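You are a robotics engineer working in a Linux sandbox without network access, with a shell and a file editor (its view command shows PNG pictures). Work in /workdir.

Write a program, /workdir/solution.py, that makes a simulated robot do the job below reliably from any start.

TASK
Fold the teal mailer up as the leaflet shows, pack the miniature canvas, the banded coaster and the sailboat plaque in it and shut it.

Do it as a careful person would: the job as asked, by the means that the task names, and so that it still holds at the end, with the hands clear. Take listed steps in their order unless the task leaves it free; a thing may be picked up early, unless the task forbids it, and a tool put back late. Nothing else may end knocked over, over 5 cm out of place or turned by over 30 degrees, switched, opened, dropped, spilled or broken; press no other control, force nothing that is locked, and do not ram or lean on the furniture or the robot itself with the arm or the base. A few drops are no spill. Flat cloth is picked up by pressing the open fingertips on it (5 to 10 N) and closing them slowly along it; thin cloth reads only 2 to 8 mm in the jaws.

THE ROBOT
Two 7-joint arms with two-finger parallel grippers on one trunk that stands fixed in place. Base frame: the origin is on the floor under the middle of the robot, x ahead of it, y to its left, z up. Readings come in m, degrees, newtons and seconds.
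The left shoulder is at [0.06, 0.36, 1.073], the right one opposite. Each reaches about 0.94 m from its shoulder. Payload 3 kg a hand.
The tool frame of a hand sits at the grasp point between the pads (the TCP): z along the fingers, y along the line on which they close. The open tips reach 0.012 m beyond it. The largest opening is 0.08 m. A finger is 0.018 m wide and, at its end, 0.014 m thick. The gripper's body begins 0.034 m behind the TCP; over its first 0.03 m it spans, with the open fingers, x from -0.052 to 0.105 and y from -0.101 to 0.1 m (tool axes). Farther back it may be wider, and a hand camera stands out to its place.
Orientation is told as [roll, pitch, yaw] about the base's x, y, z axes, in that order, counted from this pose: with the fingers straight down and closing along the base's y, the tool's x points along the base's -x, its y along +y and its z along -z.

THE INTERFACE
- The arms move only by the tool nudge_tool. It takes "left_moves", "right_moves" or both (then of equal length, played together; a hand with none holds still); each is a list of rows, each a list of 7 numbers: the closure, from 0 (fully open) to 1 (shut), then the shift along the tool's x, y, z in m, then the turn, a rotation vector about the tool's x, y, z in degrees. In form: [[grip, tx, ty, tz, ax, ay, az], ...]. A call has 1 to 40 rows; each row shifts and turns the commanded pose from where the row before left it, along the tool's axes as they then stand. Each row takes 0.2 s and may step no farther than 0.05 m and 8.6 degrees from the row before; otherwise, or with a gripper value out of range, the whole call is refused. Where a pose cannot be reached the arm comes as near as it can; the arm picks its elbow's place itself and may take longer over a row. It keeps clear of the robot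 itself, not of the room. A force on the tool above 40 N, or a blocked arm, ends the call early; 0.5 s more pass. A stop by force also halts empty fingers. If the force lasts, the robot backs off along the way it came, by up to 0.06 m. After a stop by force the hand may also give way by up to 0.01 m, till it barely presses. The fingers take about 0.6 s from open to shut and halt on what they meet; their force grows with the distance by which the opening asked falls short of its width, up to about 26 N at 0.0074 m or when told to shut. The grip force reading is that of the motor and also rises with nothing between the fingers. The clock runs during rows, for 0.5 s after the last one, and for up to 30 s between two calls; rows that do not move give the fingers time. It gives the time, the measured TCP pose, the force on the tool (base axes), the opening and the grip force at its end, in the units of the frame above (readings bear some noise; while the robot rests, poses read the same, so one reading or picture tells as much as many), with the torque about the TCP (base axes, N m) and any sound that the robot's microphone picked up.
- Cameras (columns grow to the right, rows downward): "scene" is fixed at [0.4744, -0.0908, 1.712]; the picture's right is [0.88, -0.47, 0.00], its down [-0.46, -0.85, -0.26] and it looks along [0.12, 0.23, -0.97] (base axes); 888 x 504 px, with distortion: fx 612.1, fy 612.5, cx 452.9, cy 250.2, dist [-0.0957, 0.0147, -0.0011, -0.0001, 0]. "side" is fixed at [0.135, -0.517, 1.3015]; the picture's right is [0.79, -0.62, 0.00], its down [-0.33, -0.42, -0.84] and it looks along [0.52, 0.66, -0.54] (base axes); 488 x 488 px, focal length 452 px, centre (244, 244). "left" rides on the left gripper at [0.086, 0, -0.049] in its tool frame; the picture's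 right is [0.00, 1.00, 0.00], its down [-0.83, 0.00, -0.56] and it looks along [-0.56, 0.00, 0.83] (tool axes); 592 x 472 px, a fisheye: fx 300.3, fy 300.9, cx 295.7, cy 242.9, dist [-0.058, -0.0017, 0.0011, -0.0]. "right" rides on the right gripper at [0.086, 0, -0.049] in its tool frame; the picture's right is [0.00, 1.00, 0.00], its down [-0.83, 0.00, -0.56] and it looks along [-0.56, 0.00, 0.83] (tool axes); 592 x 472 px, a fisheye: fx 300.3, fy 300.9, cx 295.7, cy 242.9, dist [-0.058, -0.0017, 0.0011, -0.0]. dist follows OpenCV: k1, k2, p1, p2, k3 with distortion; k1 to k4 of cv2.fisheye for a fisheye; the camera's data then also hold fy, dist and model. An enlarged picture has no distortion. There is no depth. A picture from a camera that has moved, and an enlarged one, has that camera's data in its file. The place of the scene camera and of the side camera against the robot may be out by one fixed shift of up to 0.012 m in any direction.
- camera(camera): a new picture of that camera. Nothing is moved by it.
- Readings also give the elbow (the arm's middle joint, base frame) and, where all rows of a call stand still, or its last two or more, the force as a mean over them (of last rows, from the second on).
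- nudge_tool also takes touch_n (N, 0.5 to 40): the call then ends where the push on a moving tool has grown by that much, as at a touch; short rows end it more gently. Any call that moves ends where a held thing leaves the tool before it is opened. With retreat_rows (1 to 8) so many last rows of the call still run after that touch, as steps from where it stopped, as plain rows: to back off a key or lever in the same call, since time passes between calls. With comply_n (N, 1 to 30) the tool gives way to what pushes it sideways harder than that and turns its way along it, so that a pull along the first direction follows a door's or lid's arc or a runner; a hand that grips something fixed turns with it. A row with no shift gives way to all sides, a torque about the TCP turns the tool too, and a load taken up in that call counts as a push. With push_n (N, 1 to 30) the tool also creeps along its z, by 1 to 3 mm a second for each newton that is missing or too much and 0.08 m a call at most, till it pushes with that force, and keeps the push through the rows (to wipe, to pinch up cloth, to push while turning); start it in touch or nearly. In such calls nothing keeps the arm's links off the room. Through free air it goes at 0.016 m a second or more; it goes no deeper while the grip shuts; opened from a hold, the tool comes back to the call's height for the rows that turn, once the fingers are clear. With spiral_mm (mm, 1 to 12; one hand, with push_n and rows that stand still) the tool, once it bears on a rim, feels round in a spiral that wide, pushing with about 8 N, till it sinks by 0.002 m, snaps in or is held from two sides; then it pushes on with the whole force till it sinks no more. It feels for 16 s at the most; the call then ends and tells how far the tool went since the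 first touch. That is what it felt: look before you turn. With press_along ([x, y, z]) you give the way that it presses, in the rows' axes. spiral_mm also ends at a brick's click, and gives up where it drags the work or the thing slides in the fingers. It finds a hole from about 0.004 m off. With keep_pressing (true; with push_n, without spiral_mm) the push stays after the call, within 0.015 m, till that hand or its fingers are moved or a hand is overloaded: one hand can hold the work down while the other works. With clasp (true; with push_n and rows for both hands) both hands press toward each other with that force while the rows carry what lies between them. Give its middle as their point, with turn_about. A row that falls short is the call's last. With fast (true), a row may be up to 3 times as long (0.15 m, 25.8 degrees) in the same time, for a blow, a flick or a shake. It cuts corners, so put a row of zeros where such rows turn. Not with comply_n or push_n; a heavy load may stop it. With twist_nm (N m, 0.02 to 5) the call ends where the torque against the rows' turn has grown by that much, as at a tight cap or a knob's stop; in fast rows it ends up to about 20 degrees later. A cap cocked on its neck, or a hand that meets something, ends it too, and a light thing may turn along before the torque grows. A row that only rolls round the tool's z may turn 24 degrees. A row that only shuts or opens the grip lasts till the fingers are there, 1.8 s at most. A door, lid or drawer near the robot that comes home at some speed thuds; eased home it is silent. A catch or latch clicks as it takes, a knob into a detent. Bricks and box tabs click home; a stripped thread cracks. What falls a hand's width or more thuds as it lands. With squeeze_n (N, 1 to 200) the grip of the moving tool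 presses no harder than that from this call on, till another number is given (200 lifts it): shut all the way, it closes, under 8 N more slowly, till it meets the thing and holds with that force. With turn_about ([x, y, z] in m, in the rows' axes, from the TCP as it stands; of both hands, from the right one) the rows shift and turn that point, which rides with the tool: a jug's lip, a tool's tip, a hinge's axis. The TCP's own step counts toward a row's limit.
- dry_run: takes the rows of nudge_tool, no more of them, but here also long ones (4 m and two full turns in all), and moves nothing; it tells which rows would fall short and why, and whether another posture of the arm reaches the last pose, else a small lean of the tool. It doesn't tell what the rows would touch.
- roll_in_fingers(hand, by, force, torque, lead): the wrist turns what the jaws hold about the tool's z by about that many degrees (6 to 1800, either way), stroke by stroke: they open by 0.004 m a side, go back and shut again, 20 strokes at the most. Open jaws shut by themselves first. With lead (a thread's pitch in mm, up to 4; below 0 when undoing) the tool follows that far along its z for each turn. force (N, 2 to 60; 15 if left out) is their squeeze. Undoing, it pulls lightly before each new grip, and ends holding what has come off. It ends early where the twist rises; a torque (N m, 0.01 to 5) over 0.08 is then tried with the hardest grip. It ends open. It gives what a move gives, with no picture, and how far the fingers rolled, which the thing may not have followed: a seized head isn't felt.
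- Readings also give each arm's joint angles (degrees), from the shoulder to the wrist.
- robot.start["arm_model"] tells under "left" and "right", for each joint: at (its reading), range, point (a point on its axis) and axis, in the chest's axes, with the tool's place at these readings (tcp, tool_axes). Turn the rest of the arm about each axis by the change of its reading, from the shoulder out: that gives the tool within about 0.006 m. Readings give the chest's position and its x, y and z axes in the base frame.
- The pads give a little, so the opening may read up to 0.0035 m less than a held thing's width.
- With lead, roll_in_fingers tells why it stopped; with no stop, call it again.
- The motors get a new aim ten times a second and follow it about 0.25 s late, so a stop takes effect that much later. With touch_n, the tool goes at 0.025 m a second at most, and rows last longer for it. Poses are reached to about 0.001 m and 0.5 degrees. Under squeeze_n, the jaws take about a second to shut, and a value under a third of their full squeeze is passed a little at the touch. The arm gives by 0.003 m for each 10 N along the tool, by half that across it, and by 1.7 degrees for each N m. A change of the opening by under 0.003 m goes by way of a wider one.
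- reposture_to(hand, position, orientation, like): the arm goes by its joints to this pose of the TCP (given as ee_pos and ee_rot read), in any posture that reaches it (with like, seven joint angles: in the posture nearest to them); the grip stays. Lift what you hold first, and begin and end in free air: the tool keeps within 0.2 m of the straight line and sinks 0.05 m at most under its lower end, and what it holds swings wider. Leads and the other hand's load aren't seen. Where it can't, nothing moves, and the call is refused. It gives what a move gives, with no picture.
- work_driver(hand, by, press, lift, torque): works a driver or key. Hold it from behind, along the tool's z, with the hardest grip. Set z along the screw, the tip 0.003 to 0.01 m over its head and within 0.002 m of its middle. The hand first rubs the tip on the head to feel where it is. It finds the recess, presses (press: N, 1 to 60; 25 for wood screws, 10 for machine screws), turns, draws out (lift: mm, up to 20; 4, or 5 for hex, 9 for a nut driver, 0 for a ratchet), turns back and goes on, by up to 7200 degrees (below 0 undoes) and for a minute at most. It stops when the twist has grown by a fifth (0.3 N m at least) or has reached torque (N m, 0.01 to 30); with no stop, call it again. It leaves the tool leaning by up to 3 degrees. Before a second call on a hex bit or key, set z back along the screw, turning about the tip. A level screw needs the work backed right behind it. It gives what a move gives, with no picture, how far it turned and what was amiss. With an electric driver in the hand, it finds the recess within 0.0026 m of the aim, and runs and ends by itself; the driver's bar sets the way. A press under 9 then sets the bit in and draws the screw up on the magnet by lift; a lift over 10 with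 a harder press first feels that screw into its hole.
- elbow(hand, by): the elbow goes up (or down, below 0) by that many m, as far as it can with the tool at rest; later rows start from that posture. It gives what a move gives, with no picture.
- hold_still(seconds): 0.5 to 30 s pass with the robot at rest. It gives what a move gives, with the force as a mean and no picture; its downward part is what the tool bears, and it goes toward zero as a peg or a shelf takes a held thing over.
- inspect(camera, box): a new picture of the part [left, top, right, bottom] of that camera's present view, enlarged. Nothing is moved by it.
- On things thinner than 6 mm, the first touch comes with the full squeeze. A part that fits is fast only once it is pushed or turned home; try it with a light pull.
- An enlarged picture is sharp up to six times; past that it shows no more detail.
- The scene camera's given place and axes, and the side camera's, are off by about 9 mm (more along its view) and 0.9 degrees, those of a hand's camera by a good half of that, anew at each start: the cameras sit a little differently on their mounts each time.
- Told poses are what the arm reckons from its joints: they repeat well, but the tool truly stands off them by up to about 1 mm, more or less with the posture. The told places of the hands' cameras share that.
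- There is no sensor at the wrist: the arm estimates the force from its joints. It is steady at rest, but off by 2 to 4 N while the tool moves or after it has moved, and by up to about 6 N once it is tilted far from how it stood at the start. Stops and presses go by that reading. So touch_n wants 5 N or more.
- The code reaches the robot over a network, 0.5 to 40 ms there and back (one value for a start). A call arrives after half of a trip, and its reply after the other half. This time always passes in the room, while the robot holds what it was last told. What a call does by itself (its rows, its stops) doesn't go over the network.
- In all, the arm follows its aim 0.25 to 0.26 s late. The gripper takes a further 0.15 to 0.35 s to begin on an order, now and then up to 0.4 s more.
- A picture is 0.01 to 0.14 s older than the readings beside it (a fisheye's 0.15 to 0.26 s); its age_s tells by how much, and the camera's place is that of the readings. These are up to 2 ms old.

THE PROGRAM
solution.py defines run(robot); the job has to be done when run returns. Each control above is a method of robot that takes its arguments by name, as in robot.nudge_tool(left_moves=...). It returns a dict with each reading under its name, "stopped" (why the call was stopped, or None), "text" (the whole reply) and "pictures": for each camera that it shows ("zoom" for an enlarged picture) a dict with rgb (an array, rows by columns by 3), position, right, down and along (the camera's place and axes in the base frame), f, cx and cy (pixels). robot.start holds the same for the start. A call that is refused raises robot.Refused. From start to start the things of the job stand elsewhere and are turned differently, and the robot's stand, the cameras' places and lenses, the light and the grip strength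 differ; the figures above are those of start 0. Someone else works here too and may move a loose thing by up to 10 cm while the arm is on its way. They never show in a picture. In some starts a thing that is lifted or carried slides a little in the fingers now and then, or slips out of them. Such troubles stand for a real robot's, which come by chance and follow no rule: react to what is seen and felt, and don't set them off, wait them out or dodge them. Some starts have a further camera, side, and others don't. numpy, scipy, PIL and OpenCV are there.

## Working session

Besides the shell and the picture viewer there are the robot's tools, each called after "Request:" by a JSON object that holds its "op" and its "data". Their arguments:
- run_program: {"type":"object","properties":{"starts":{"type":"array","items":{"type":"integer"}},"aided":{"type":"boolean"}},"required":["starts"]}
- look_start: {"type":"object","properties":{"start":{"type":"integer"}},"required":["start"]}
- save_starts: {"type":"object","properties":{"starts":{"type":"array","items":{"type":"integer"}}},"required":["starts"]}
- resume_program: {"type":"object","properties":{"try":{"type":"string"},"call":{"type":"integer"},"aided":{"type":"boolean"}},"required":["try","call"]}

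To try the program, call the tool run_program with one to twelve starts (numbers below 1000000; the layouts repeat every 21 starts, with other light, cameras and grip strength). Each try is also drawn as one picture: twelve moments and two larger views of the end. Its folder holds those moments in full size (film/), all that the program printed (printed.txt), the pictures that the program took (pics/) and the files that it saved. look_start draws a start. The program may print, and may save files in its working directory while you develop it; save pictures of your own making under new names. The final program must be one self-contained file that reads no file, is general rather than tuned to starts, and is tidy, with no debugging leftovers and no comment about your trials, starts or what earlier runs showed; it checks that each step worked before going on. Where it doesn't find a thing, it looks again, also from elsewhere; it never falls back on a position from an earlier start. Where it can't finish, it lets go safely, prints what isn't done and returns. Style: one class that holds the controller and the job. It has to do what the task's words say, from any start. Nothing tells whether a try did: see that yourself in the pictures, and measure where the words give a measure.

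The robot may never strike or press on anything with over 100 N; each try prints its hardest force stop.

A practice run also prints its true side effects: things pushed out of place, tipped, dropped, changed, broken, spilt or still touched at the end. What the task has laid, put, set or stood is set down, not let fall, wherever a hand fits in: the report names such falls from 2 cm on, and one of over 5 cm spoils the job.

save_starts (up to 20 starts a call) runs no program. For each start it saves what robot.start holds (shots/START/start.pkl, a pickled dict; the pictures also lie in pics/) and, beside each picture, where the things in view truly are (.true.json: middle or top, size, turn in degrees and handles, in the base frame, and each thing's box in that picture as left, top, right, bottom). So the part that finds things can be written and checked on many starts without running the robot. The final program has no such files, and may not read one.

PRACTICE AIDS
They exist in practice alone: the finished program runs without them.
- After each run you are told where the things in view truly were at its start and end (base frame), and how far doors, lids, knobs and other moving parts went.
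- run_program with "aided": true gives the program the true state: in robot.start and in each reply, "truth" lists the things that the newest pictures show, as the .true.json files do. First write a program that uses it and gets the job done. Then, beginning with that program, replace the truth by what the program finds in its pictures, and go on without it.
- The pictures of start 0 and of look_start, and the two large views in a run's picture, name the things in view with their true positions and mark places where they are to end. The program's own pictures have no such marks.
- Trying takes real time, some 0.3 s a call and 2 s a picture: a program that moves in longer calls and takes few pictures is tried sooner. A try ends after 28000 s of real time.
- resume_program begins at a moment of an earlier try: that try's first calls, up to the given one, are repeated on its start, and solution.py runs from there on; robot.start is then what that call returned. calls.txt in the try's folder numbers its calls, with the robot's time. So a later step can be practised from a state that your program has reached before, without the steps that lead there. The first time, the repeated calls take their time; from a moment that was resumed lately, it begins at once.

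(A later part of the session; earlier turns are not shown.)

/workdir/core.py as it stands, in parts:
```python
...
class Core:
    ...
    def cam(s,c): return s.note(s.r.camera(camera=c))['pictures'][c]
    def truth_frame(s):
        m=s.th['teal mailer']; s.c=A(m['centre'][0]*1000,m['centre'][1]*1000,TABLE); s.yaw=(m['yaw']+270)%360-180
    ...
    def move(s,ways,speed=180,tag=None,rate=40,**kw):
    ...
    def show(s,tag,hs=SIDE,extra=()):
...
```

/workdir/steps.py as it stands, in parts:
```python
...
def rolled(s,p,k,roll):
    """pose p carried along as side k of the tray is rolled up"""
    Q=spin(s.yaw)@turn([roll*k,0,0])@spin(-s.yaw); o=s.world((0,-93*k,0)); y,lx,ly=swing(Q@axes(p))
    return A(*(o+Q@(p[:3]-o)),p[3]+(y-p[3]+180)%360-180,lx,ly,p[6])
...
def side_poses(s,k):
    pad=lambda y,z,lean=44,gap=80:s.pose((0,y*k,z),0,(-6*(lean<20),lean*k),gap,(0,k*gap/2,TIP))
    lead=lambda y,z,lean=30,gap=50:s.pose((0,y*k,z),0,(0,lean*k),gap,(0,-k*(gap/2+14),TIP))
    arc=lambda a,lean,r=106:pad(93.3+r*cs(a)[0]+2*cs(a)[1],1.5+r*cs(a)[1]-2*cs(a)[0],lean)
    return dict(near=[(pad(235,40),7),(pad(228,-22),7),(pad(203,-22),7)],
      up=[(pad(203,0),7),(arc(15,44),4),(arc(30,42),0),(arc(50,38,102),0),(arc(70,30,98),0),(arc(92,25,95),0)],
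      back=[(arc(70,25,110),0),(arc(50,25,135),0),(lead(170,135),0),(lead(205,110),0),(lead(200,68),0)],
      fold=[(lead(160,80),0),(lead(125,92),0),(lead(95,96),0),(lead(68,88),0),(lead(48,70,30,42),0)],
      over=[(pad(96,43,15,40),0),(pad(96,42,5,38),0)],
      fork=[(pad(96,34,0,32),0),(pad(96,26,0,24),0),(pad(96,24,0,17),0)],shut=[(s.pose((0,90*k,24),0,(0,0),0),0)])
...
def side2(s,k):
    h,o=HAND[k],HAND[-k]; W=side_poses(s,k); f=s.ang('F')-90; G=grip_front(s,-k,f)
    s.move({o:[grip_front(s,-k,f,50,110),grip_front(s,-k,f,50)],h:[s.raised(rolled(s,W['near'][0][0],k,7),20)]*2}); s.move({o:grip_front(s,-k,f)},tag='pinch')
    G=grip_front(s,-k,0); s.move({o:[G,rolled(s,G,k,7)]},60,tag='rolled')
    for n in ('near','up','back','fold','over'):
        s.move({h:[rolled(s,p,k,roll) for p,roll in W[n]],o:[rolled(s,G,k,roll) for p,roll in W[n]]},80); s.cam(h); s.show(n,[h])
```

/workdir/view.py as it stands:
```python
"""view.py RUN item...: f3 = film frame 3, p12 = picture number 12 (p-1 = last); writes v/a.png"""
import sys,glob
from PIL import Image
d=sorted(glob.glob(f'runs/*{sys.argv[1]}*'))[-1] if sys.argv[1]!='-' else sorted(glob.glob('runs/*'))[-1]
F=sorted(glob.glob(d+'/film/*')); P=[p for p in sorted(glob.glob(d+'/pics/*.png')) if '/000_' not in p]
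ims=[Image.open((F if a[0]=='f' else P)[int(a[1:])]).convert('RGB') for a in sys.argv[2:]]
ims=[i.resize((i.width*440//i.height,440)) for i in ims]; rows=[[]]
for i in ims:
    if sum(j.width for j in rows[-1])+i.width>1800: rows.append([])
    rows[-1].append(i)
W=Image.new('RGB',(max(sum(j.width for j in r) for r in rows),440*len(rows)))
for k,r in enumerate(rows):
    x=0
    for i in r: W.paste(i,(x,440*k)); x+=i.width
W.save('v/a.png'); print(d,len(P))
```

Request:
{"op": "resume_program", "data": {"try": "055_start11", "call": 91, "aided": true}}

```text
start 11: the program ran to its end; ended at 153 s after 12 calls; force stops 0; side effects: mailer front is still touched; picture: runs/056_start11/film.png
truly, at the start (base frame, m): teal mailer middle [0.391, 0.138, 0.741], turned -91.0 degrees; miniature canvas middle [0.67, -0.128, 0.748], turned -156.0 degrees; teal mailer inside top [0.395, 0.138, 0.743], turned -91.0 degrees; banded coaster middle [0.64, -0.042, 0.748], turned 84.0 degrees; sailboat plaque middle [0.455, -0.146, 0.749], turned 91.0 degrees; teal mailer left back ear middle [0.478, 0.251, 0.741], turned to 0.0 degrees (shut 90.0, open 0.0); teal mailer left lid wing middle [0.564, 0.238, 0.741], turned to 0.0 degrees (shut 90.0, open 0.0); teal mailer left wall top middle [0.394, 0.293, 0.741], turned to 0.0 degrees (shut 90.0, open 0.0); teal mailer left outer wall middle [0.394, 0.261, 0.741], turned to -0.0 degrees (shut 90.0, open 0.0); teal mailer left inner wall middle [0.395, 0.325, 0.741], turned to 0.0 degrees (shut 90.0, open 0.0); teal mailer back wall middle [0.476, 0.136, 0.741], turned to -0.0 degrees (shut 90.0, open 0.0); teal mailer lid middle [0.56, 0.134, 0.741], turned to -0.0 degrees (shut 90.0, open 0.0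); holed disc middle [0.535, 0.459, 0.75], turned -90.0 degrees; teal mailer tuck flap middle [0.64, 0.132, 0.741], turned to -0.0 degrees (shut 90.0, open 0.0); top knob middle [0.37, 0.464, 0.76], turned -90.0 degrees; teal mailer left front ear middle [0.309, 0.255, 0.741], turned to -0.0 degrees (shut 90.0, open 0.0)
truly, at the end (base frame, m): teal mailer middle [0.469, 0.147, 0.742], turned -88.0 degrees; miniature canvas middle [0.67, -0.128, 0.748], turned -156.0 degrees; teal mailer inside top [0.473, 0.147, 0.743], turned -88.0 degrees; banded coaster middle [0.64, -0.042, 0.748], turned 84.0 degrees; sailboat plaque middle [0.455, -0.146, 0.749], turned 91.0 degrees; teal mailer left front ear middle [0.432, 0.244, 0.769], turned to 70.0 degrees (shut 90.0, open 0.0); teal mailer front wall middle [0.412, 0.145, 0.771], turned to 90.0 degrees (shut 90.0, open 0.0); teal mailer left outer wall middle [0.464, 0.269, 0.742], turned to 0.9 degrees (shut 90.0, open 0.0); teal mailer right front ear middle [0.44, 0.048, 0.77], turned to 71.1 degrees (shut 90.0, open 0.0); teal mailer right back ear middle [0.518, 0.049, 0.776], turned to 65.7 degrees (shut 90.0, open 0.0); teal mailer right lid wing middle [0.57, 0.048, 0.849], turned to 0.3 degrees (shut 90.0, open 0.0); teal mailer left back ear middle [0.511, 0.249, 0.776], turned to 64.7 degrees (shut 90.0, open 0.0); teal mailer left wall top middle [0.463, 0.302, 0.742], turned to 0.3 degrees (shut 90.0, open 0.0); teal mailer lid middle [0.565, 0.151, 0.847], turned to 1.9 degrees (shut 90.0, open 0.0); teal mailer back wall middle [0.536, 0.15, 0.769], turned to 68.3 degrees (shut 90.0, open 0.0); teal mailer right outer wall middle [0.474, 0.025, 0.745], turned to 5.4 degrees (shut 90.0, open 0.0)
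truly, parts that move: teal mailer left back ear turns from 90 (shut) to 0 (open) degrees: 0 at the start, 0 to 64.8 on the way, 64.7 at the end; teal mailer left lid wing turns from 90 (shut) to 0 (open) degrees: 0 at the start, 0 to 0 on the way, 0 at the end; teal mailer left wall top turns from 90 (shut) to 0 (open) degrees: 0 at the start, -0.6 to 0.3 on the way, 0.3 at the end; teal mailer left outer wall turns from 90 (shut) to 0 (open) degrees: -0 at the start, -0 to 6.4 on the way, 0.9 at the end; teal mailer left inner wall turns from 90 (shut) to 0 (open) degrees: 0 at the start, 0 to 0.6 on the way, 0.6 at the end; teal mailer back wall turns from 90 (shut) to 0 (open) degrees: -0 at the start, -0 to 68.3 on the way, 68.3 at the end; teal mailer lid turns from 90 (shut) to 0 (open) degrees: -0 at the start, -0 to 1.9 on the way, 1.9 at the end; teal mailer tuck flap turns from 90 (shut) to 0 (open) degrees: -0 at the start, -0 to -0 on the way, -0 at the end
[148] up |R [ 0 -170 60] F[-2 0 -2] op79.8 | F=90 Lo=6 Ro=3 eLF=70 eLB=65 eRF=71 eRB=66 M[1, 2, 14] 0/7
[3, 1, 1]
[149] up |R [ 1 -163 74] F[-1 -1 -2] op79.8 | Lo=4 Ro=11 Rt=7 Ri=6 M[1, 1, 9] 1/4
[11, 7, 6]
[150] up |R [ -1 -155 79] F[-1 -1 -4] op79.8 | F=88 Lo=1 Ro=16 Rt=16 Ri=14 M[2, -1, 3] 0/1
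[16, 16, 14]
[151] up |R [ 0 -130 103] F[ 0 -1 -3] op80.1 | Ro=22 Rt=44 eRF=73 M[2, 0, 3] 0/1
[22, 44, 13]
[152] up |R [ 1 -94 113] F[-1 1 -2] op79.8 | F=90 Ro=5 Rt=27 Ri=-0 eRF=71 M[0, 1, 2] 0/0
[5, 27, 0]
[153] up |R [ -1 -56 114] F[0 0 0] op79.8 | B=68 lid=2 M[0, 1, 2] 0/0
[5, 27, 0]
```

```bash
cd /workdir; python view.py 056 p-6 p-5 p-4 p-3 p-2 p-1
```

```text
runs/056_start11 7
```

View /workdir/v/a.png

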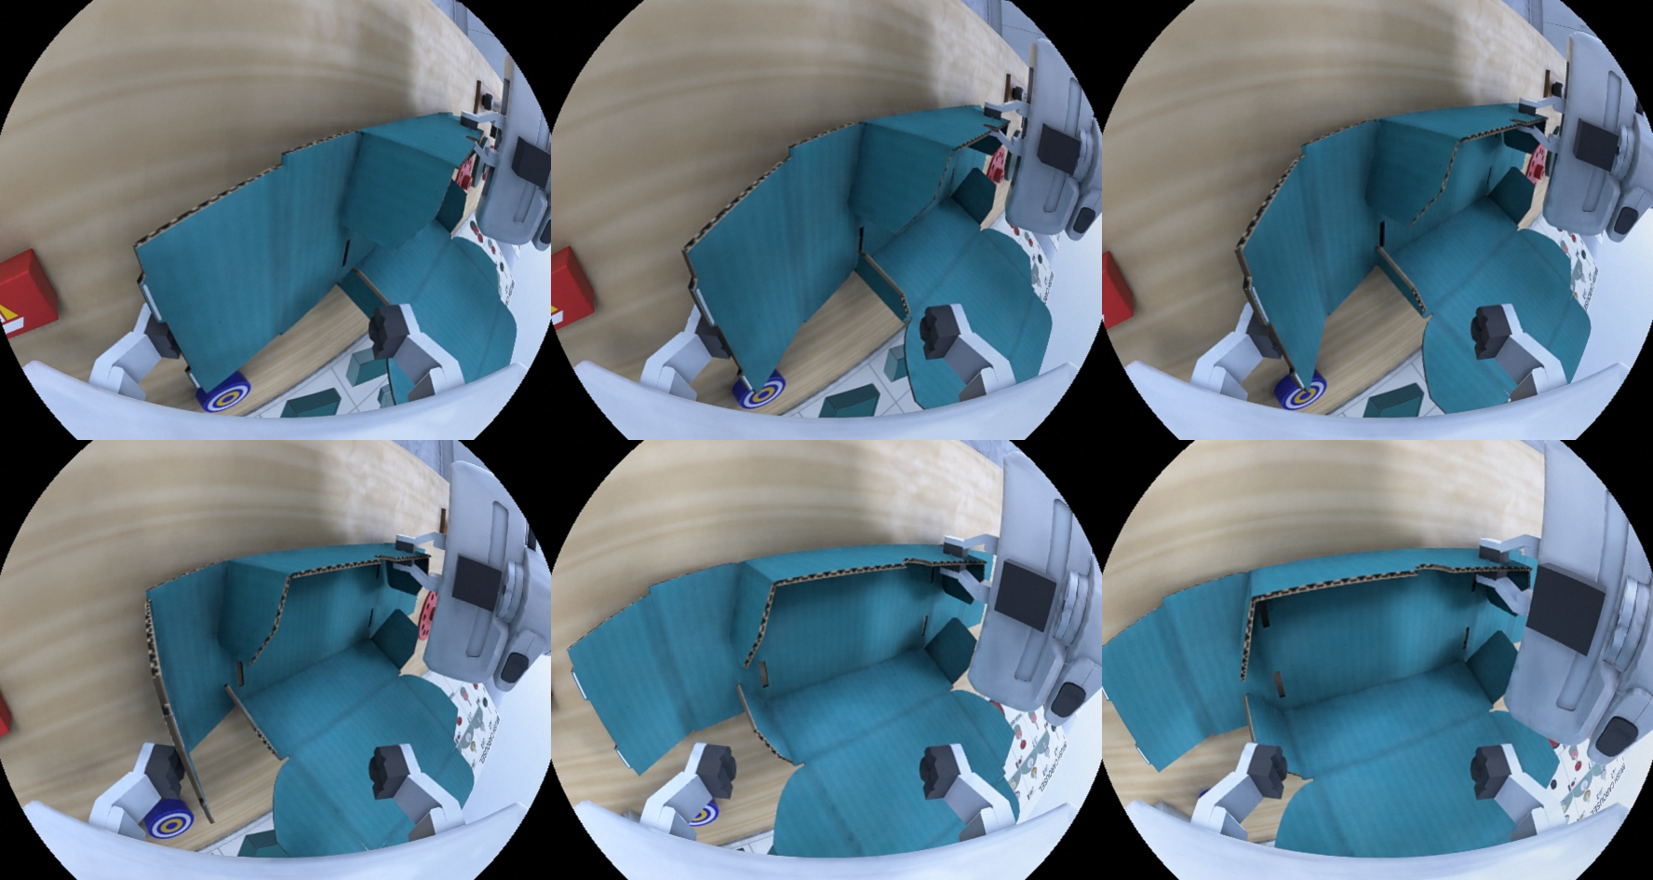

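```bash
cd /workdir
python - <<'E'
t=open('steps.py').read()
a=t.index("    return dict(near="); b=t.index("      back=[")
t=t[:a]+'''    return dict(near=[(pad(235,30),10),(pad(226,-22),10),(pad(209,-22),10)],
      up=[(pad(209,-6),10),(pad(206,20),7),(pad(199,40),3),(pad(188,56,48),0),(pad(172,57,54),0),(arc(39,55,85),0),(arc(55,55,77),0),(arc(72,52,71),0),(arc(92,50,66),0)],
'''+t[b:]
t=t.replace("back=[(arc(70,25,110),0),(arc(50,25,135),0)","back=[(arc(70,50,72),0),(arc(48,55,84),0),(arc(36,55,90),0),(arc(36,50,140),0),(arc(52,35,160),0)")
t=t.replace("k,7)","k,10)")
t=t.replace("""        s.move({h:[rolled(s,p,k,roll) for p,roll in W[n]],o:[rolled(s,G,k,roll) for p,roll in W[n]]},80); s.cam(h); s.show(n,[h])""","""        s.joints=False
        for p,roll in W[n]: s.move({h:[rolled(s,p,k,roll)],o:[rolled(s,G,k,roll)]},80); s.cam(h); s.show(n,[h])""")
open('steps.py','w').write(t)
E
cat > solution.py <<'E'
import sys; sys.path.insert(0,'/workdir')
from steps import *
@guarded
def run(s):
    s.cam('scene'); s.cam('left'); s.truth_frame(); side2(s,-1)
E
```

```text
(no output)
```

Request:
{"op": "resume_program", "data": {"try": "054_start11", "call": 84, "aided": true}}

```text
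start 11: the program ran to its end; ended at 173 s after 59 calls; force stops 0; side effects: mailer front is still touched; mailer right front ear is still touched; picture: runs/057_start11/film.png
truly, at the start (base frame, m): teal mailer middle [0.391, 0.138, 0.741], turned -91.0 degrees; miniature canvas middle [0.67, -0.128, 0.748], turned -156.0 degrees; teal mailer inside top [0.395, 0.138, 0.743], turned -91.0 degrees; banded coaster middle [0.64, -0.042, 0.748], turned 84.0 degrees; sailboat plaque middle [0.455, -0.146, 0.749], turned 91.0 degrees; teal mailer left back ear middle [0.478, 0.251, 0.741], turned to 0.0 degrees (shut 90.0, open 0.0); teal mailer left lid wing middle [0.564, 0.238, 0.741], turned to 0.0 degrees (shut 90.0, open 0.0); teal mailer left wall top middle [0.394, 0.293, 0.741], turned to 0.0 degrees (shut 90.0, open 0.0); teal mailer left outer wall middle [0.394, 0.261, 0.741], turned to -0.0 degrees (shut 90.0, open 0.0); teal mailer left inner wall middle [0.395, 0.325, 0.741], turned to 0.0 degrees (shut 90.0, open 0.0); teal mailer back wall middle [0.476, 0.136, 0.741], turned to -0.0 degrees (shut 90.0, open 0.0); teal mailer lid middle [0.56, 0.134, 0.741], turned to -0.0 degrees (shut 90.0, open 0.0); holed disc middle [0.535, 0.459, 0.75], turned -90.0 degrees; teal mailer tuck flap middle [0.64, 0.132, 0.741], turned to -0.0 degrees (shut 90.0, open 0.0); top knob middle [0.37, 0.464, 0.76], turned -90.0 degrees; teal mailer left front ear middle [0.309, 0.255, 0.741], turned to -0.0 degrees (shut 90.0, open 0.0)
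truly, at the end (base frame, m): teal mailer middle [0.467, 0.146, 0.742], turned -89.0 degrees; miniature canvas middle [0.67, -0.128, 0.748], turned -156.0 degrees; teal mailer inside top [0.471, 0.146, 0.743], turned -89.0 degrees; banded coaster middle [0.64, -0.042, 0.748], turned 84.0 degrees; sailboat plaque middle [0.451, -0.089, 0.749], turned 90.0 degrees; teal mailer left front ear middle [0.432, 0.244, 0.769], turned to 70.1 degrees (shut 90.0, open 0.0); teal mailer right front ear middle [0.438, 0.05, 0.769], turned to 78.4 degrees (shut 90.0, open 0.0); teal mailer right back ear middle [0.515, 0.047, 0.775], turned to 65.8 degrees (shut 90.0, open 0.0); teal mailer front wall middle [0.411, 0.145, 0.77], turned to 91.4 degrees (shut 90.0, open 0.0); teal mailer right outer wall middle [0.47, 0.024, 0.742], turned to 0.4 degrees (shut 90.0, open 0.0); teal mailer right wall top middle [0.471, -0.007, 0.744], turned to 48.8 degrees (shut 90.0, open 0.0); teal mailer left outer wall middle [0.464, 0.269, 0.742], turned to 0.7 degrees (shut 90.0, open 0.0); teal mailer right inner wall middle [0.471, -0.028, 0.769], turned to 0.2 degrees (shut 90.0, open 0.0); teal mailer back wall middle [0.534, 0.148, 0.769], turned to 69.1 degrees (shut 90.0, open 0.0); teal mailer left back ear middle [0.51, 0.248, 0.776], turned to 64.7 degrees (shut 90.0, open 0.0); teal mailer right lid wing middle [0.565, 0.045, 0.849], turned to 0.3 degrees (shut 90.0, open 0.0)
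truly, parts that move: teal mailer left back ear turns from 90 (shut) to 0 (open) degrees: 0 at the start, 0 to 64.8 on the way, 64.7 at the end; teal mailer left lid wing turns from 90 (shut) to 0 (open) degrees: 0 at the start, 0 to 0 on the way, 0 at the end; teal mailer left wall top turns from 90 (shut) to 0 (open) degrees: 0 at the start, -0.6 to 0.1 on the way, 0.1 at the end; teal mailer left outer wall turns from 90 (shut) to 0 (open) degrees: -0 at the start, -0 to 10 on the way, 0.7 at the end; teal mailer left inner wall turns from 90 (shut) to 0 (open) degrees: 0 at the start, 0 to 0.6 on the way, 0.6 at the end; teal mailer back wall turns from 90 (shut) to 0 (open) degrees: -0 at the start, -0 to 69.4 on the way, 69.1 at the end; teal mailer lid turns from 90 (shut) to 0 (open) degrees: -0 at the start, -0 to 1.8 on the way, 1.8 at the end; teal mailer tuck flap turns from 90 (shut) to 0 (open) degrees: -0 at the start, -0 to -0 on the way, -0 at the end
[143] pinch |L [-65 60 33] F[-1 -2 0] op2.8 q[ 27 16 3 148 137 8 -194] | F=75 B=68 eLF=70 eLB=65 eRF=71 M[2, 3, 2] 2/0
[145] rolled |L [-57 67 40] F[-2 -1 1] op2.8 q[ 5 14 16 153 82 21 -147] | F=90 Lo=10 eRB=66 M[0, 2, 18] 0/10
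[146] near |R [ 0 -192 108] F[ 0 0 -1] op79.8 | M[1, 3, 18] 0/10
[147] near |R [ 0 -192 56] F[-2 1 -1] op79.8 | M[1, 2, 18] 0/10
[148] near |R [ 0 -176 53] F[-2 0 -2] op79.8 | M[1, 2, 17] 0/10
[149] up |R [ 0 -172 70] F[-2 1 -3] op79.8 | M[1, 3, 18] 0/10
[150] up |R [ 0 -170 81] F[-2 2 -3] op79.8 | Lo=7 Ro=8 Rt=4 Ri=3 M[0, 2, 13] 0/7
[150] up |R [ 1 -166 81] F[-1 -1 -2] op79.8 | Lo=3 Ro=11 Rt=12 Ri=10 M[1, 1, 6] 0/3
[151] up |R [ -1 -161 86] F[ 0 0 -2] op79.8 | Lo=1 Ro=13 Rt=23 Ri=14 M[1, 1, 2] 0/0
[152] up |R [ 0 -149 89] F[ 0 0 -3] op79.8 | Rt=38 M[2, 1, 2] 1/0
[153] up |R [ -1 -138 86] F[-2 0 -2] op79.8 | Rt=54 M[1, 1, 2] 1/0
[154] up |R [ 1 -116 97] F[-2 -1 -2] op79.8 | Rt=81 Ri=11 M[2, 1, 2] 1/0
[154] up |R [ 0 -93 100] F[-2 1 -2] op79.8 | Ro=11 Rt=101 Ri=9 M[1, 2, 2] 0/0
[156] up |R [ 0 -67 98] F[-2 2 0] op79.8 | Ro=-0 Ri=4 lid=2 M[0, 1, 1] 0/0
[157] back |R [ 1 -93 99] F[-2 5 -1] op79.8 | Rt=55 Ri=1 M[2, 1, 2] 0/0
[158] back |R [ -1 -129 96] F[-3 3 -3] op79.8 | M[1, 1, 2] 0/0
[159] back |R [ 1 -144 86] F[-2 2 -1] op79.8 | Rt=50 M[1, 1, 2] 0/0
[160] back |R [ -1 -183 112] F[-2 2 -2] op79.8 | M[0, 1, 2] 0/0
[161] back |R [ 1 -160 150] F[-2 0 -2] op79.8 | M[0, 0, 2] 0/0
[163] back |R [ 0 -204 115] F[-1 1 0] op49.8 | M[1, 1, 2] 1/0
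[164] back |R [ 0 -238 91] F[-1 1 -2] op49.8 | M[1, 1, 2] 0/0
[165] back |R [ 0 -235 48] F[-3 1 -1] op49.8 | M[0, 0, 2] 0/0
[166] fold |R [ 0 -194 60] F[-1 1 -1] op49.8 | M[1, 2, 2] 0/0
[167] fold |R [ 1 -158 74] F[-2 0 -1] op49.8 | M[0, 1, 2] 0/0
[168] fold |R [ -1 -129 76] F[-2 -1 -1] op49.8 | M[1, 1, 2] 0/0
[169] fold |R [ 0 -102 69] F[-1 1 -1] op49.8 | M[0, 0, 2] 0/0
[170] fold |R [ 2 -78 54] F[ 0 -1 3] op41.2 | F=91 eRF=78 M[-1, 1, 2] 0/0
[172] over |R [ -1 -77 49] F[ 1 -2 5] op39.8 | M[-2, 0, 2] -1/0
[173] over |R [ 0 -76 44] F[ 2 -1 4] op38.1 | M[-2, 0, 2] -1/0
```

```bash
cd /workdir; cat core.py; cat solution.py
```

```text
"""dev motion layer. A pose is [x,y,z (mm, base frame), yaw, lean x, lean y (deg), gap (mm)]"""
import numpy as np, cv2
from scipy.spatial.transform import Rotation as Rot
from lib import SHORT, project
np.set_printoptions(precision=1,suppress=True,linewidth=170)
DOWN=np.diag([-1.,1.,-1.]); TIP=12.4; TABLE=740.
SIDE={'left':1,'right':-1}; HAND={1:'left',-1:'right'}
def A(*a): return np.array(a,float)
def turn(v): return Rot.from_rotvec(v,degrees=True).as_matrix()
def spin(d): return turn([0,0,d])
def axes(p): return turn([-p[5],p[4],0])@spin(p[3])@DOWN
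def cs(d): return A(np.cos(np.radians(d)),np.sin(np.radians(d)))
def swing(R):
    up=-R[:,2]; n=np.hypot(*up[:2]); lean=up[:2]/max(n,1e-9)*np.degrees(np.arctan2(n,up[2]))
    F=turn([-lean[1],lean[0],0]).T@R@DOWN
    return np.degrees(np.arctan2(F[1,0],F[0,0])),*lean
class Stop(Exception): pass
def guarded(f):
    def run(robot):
        s=Core(robot)
        try: f(s)
        except Stop: print('STOPPED'); s.cam('side')
    return run
class Core:
    strict=True; joints=True
    def __init__(s,robot):
        s.r=robot; s.told={}; s.th={}; s.note(robot.start); s.gap={}
        for h in SIDE:
            o=s.now[h+'_opening']*1000; s.gap[h]=80. if o>78 else 0. if o<8 else o
        s.c=A(500,100,TABLE); s.yaw=0.
    def note(s,r):
        if 'left_ee_pos' in r: s.now=r
        s.fresh=set()
        for t in r.get('truth',[]): s.th[t['name']]=t; s.fresh.add(t['name'])
        return r
    def cam(s,c): return s.note(s.r.camera(camera=c))['pictures'][c]
    def truth_frame(s):
        m=s.th['teal mailer']; s.c=A(m['centre'][0]*1000,m['centre'][1]*1000,TABLE); s.yaw=(m['yaw']+270)%360-180
    def ang(s,k): return s.th.get('teal mailer '+{v:n for n,v in SHORT.items()}[k],{'now':75})['now']
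    def world(s,p): return s.c+spin(s.yaw)@np.asarray(p,float)
    def local(s,p): return spin(s.yaw).T@(np.asarray(p,float)-s.c)
    def where(s,h):
        p=np.array(s.now[h+'_ee_pos'])*1000
        yaw,lx,ly=swing(Rot.from_euler('xyz',s.now[h+'_ee_rot'],degrees=True).as_matrix()@DOWN)
        guess=np.degrees(np.arctan2(p[1]-360*SIDE[h],p[0]-60))+SIDE[h]*s.now[h+'_joint angles'][6]
        return A(*p,guess+(yaw-guess+180)%360-180,lx,ly,s.gap[h])
    def pose(s,at,yaw,lean=(0,0),gap=0,point=(0,0,TIP)):
        p=A(0,0,0,yaw+s.yaw,*(spin(s.yaw)[:2,:2]@lean),gap); p[:3]=s.world(at)-axes(p)@point; return p
    def tip(s,h,point=(0,0,TIP)):
        p=s.where(h); return s.local(p[:3]+axes(p)@point)
    def move(s,ways,speed=180,tag=None,rate=40,**kw):
        ways={h:[s.where(h)]+(list(w) if np.ndim(w)==2 else [w]) for h,w in ways.items()}
        rows={h:[] for h in ways}
        for i in range(1,max(map(len,ways.values()))):
            seg={h:(w[min(i-1,len(w)-1)],w[min(i,len(w)-1)]) for h,w in ways.items()}
            n=int(max(max(np.linalg.norm((b-a)[:3])/speed*5,np.linalg.norm((b-a)[3:6])/rate*5) for a,b in seg.values())+0.999) or 1
            for h,(a,b) in seg.items():
                for k in range(n):
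                    p,q=a+(b-a)*k/n,a+(b-a)*(k+1)/n; R=axes(p)
                    rows[h].append([float(v) for v in (np.clip(1-b[6]/80,0,1),*(R.T@(q-p)[:3]/1000),*Rot.from_matrix(R.T@axes(q)).as_rotvec(degrees=True))])
        for h,w in ways.items(): s.gap[h]=w[-1][6]
        for i in range(0,len(rows[h]),40):
            r=s.note(s.r.nudge_tool(**{h+'_moves':v[i:i+40] for h,v in rows.items()},**kw))
            if r['stopped']: break
        extra=[l for l in r['text'].split('\n') if not any(l.startswith(k) for k in ('t:','left_','right_','chest','left joints','right joints','stops so far'))]
        extra=[e for e in extra if not (tag is None and ('touch_n' in kw and '40 N' not in e or 'push_n' in kw and not r['stopped']))]
        if tag is not None or extra: s.show(tag,ways,extra)
        if s.strict and ('out of reach' in r['text'] or 'limit at 40' in r['text']): raise Stop()
        return r
    def show(s,tag,hs=SIDE,extra=()):
        o=f"[{s.now['t']:.0f}] {tag}"
        for h in hs:
            o+=f" |{h[0].upper()} {s.tip(h).round().astype(int)} F{(spin(s.yaw).T@s.now[h+'_wrist_force']).round().astype(int)} op{s.now[h+'_opening']*1000:.1f}"
            if s.joints: o+=f" q{np.round(s.now[h+'_joint angles']).astype(int)}"
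            if isinstance(hs,dict) and np.ndim(hs[h]):
                e=(s.where(h)-hs[h][-1])[:6]
                if np.abs(e).max()>2: o+=f" err{e}"
        o+=' |'
        for k,v in SHORT.items():
            n='teal mailer '+k
            if n in s.fresh and abs(s.th[n]['now']-s.told.get(v,0))>1.5: s.told[v]=s.th[n]['now']; o+=f" {v}={s.th[n]['now']:.0f}"
        if 'teal mailer' in s.fresh:
            m=s.th['teal mailer']; o+=f" M{s.local(np.array(m['centre'])*1000).round().astype(int).tolist()} {(m['yaw']+270-s.yaw)%360-180:.0f}/{m.get('tilt')}"
        print(' '.join(o.split()),*[e[:150] for e in extra])
    def dry(s,ways):
        rows={}
        for h,w in ways.items():
            w=[s.where(h)]+list(w); rows[h+'_moves']=[[float(v) for v in (np.clip(1-q[6]/80,0,1),*(axes(p).T@(q-p)[:3]/1000),*Rot.from_matrix(axes(p).T@axes(q)).as_rotvec(degrees=True))] for p,q in zip(w,w[1:])]
        return s.r.dry_run(**rows)['text']
    def raised(s,p,dz): return p+A(0,0,dz,0,0,0,0)
    def press(s,h,p,force=16):
        s.move({h:s.raised(p,4)},60)
        s.move({h:s.raised(p,-5)},5,touch_n=6)
        s.move({h:[s.where(h)]*6},push_n=force,keep_pressing=True,press_along=list(axes(p).T@A(0,0,-1)))
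    def lift(s,h,dz=60,tag=None):
        p=s.where(h); s.move({h:[s.raised(p,8),s.raised(p,dz)]},tag=tag)
import sys; sys.path.insert(0,'/workdir')
from steps import *
@guarded
def run(s):
    s.cam('scene'); s.cam('left'); s.truth_frame(); side2(s,-1)
```

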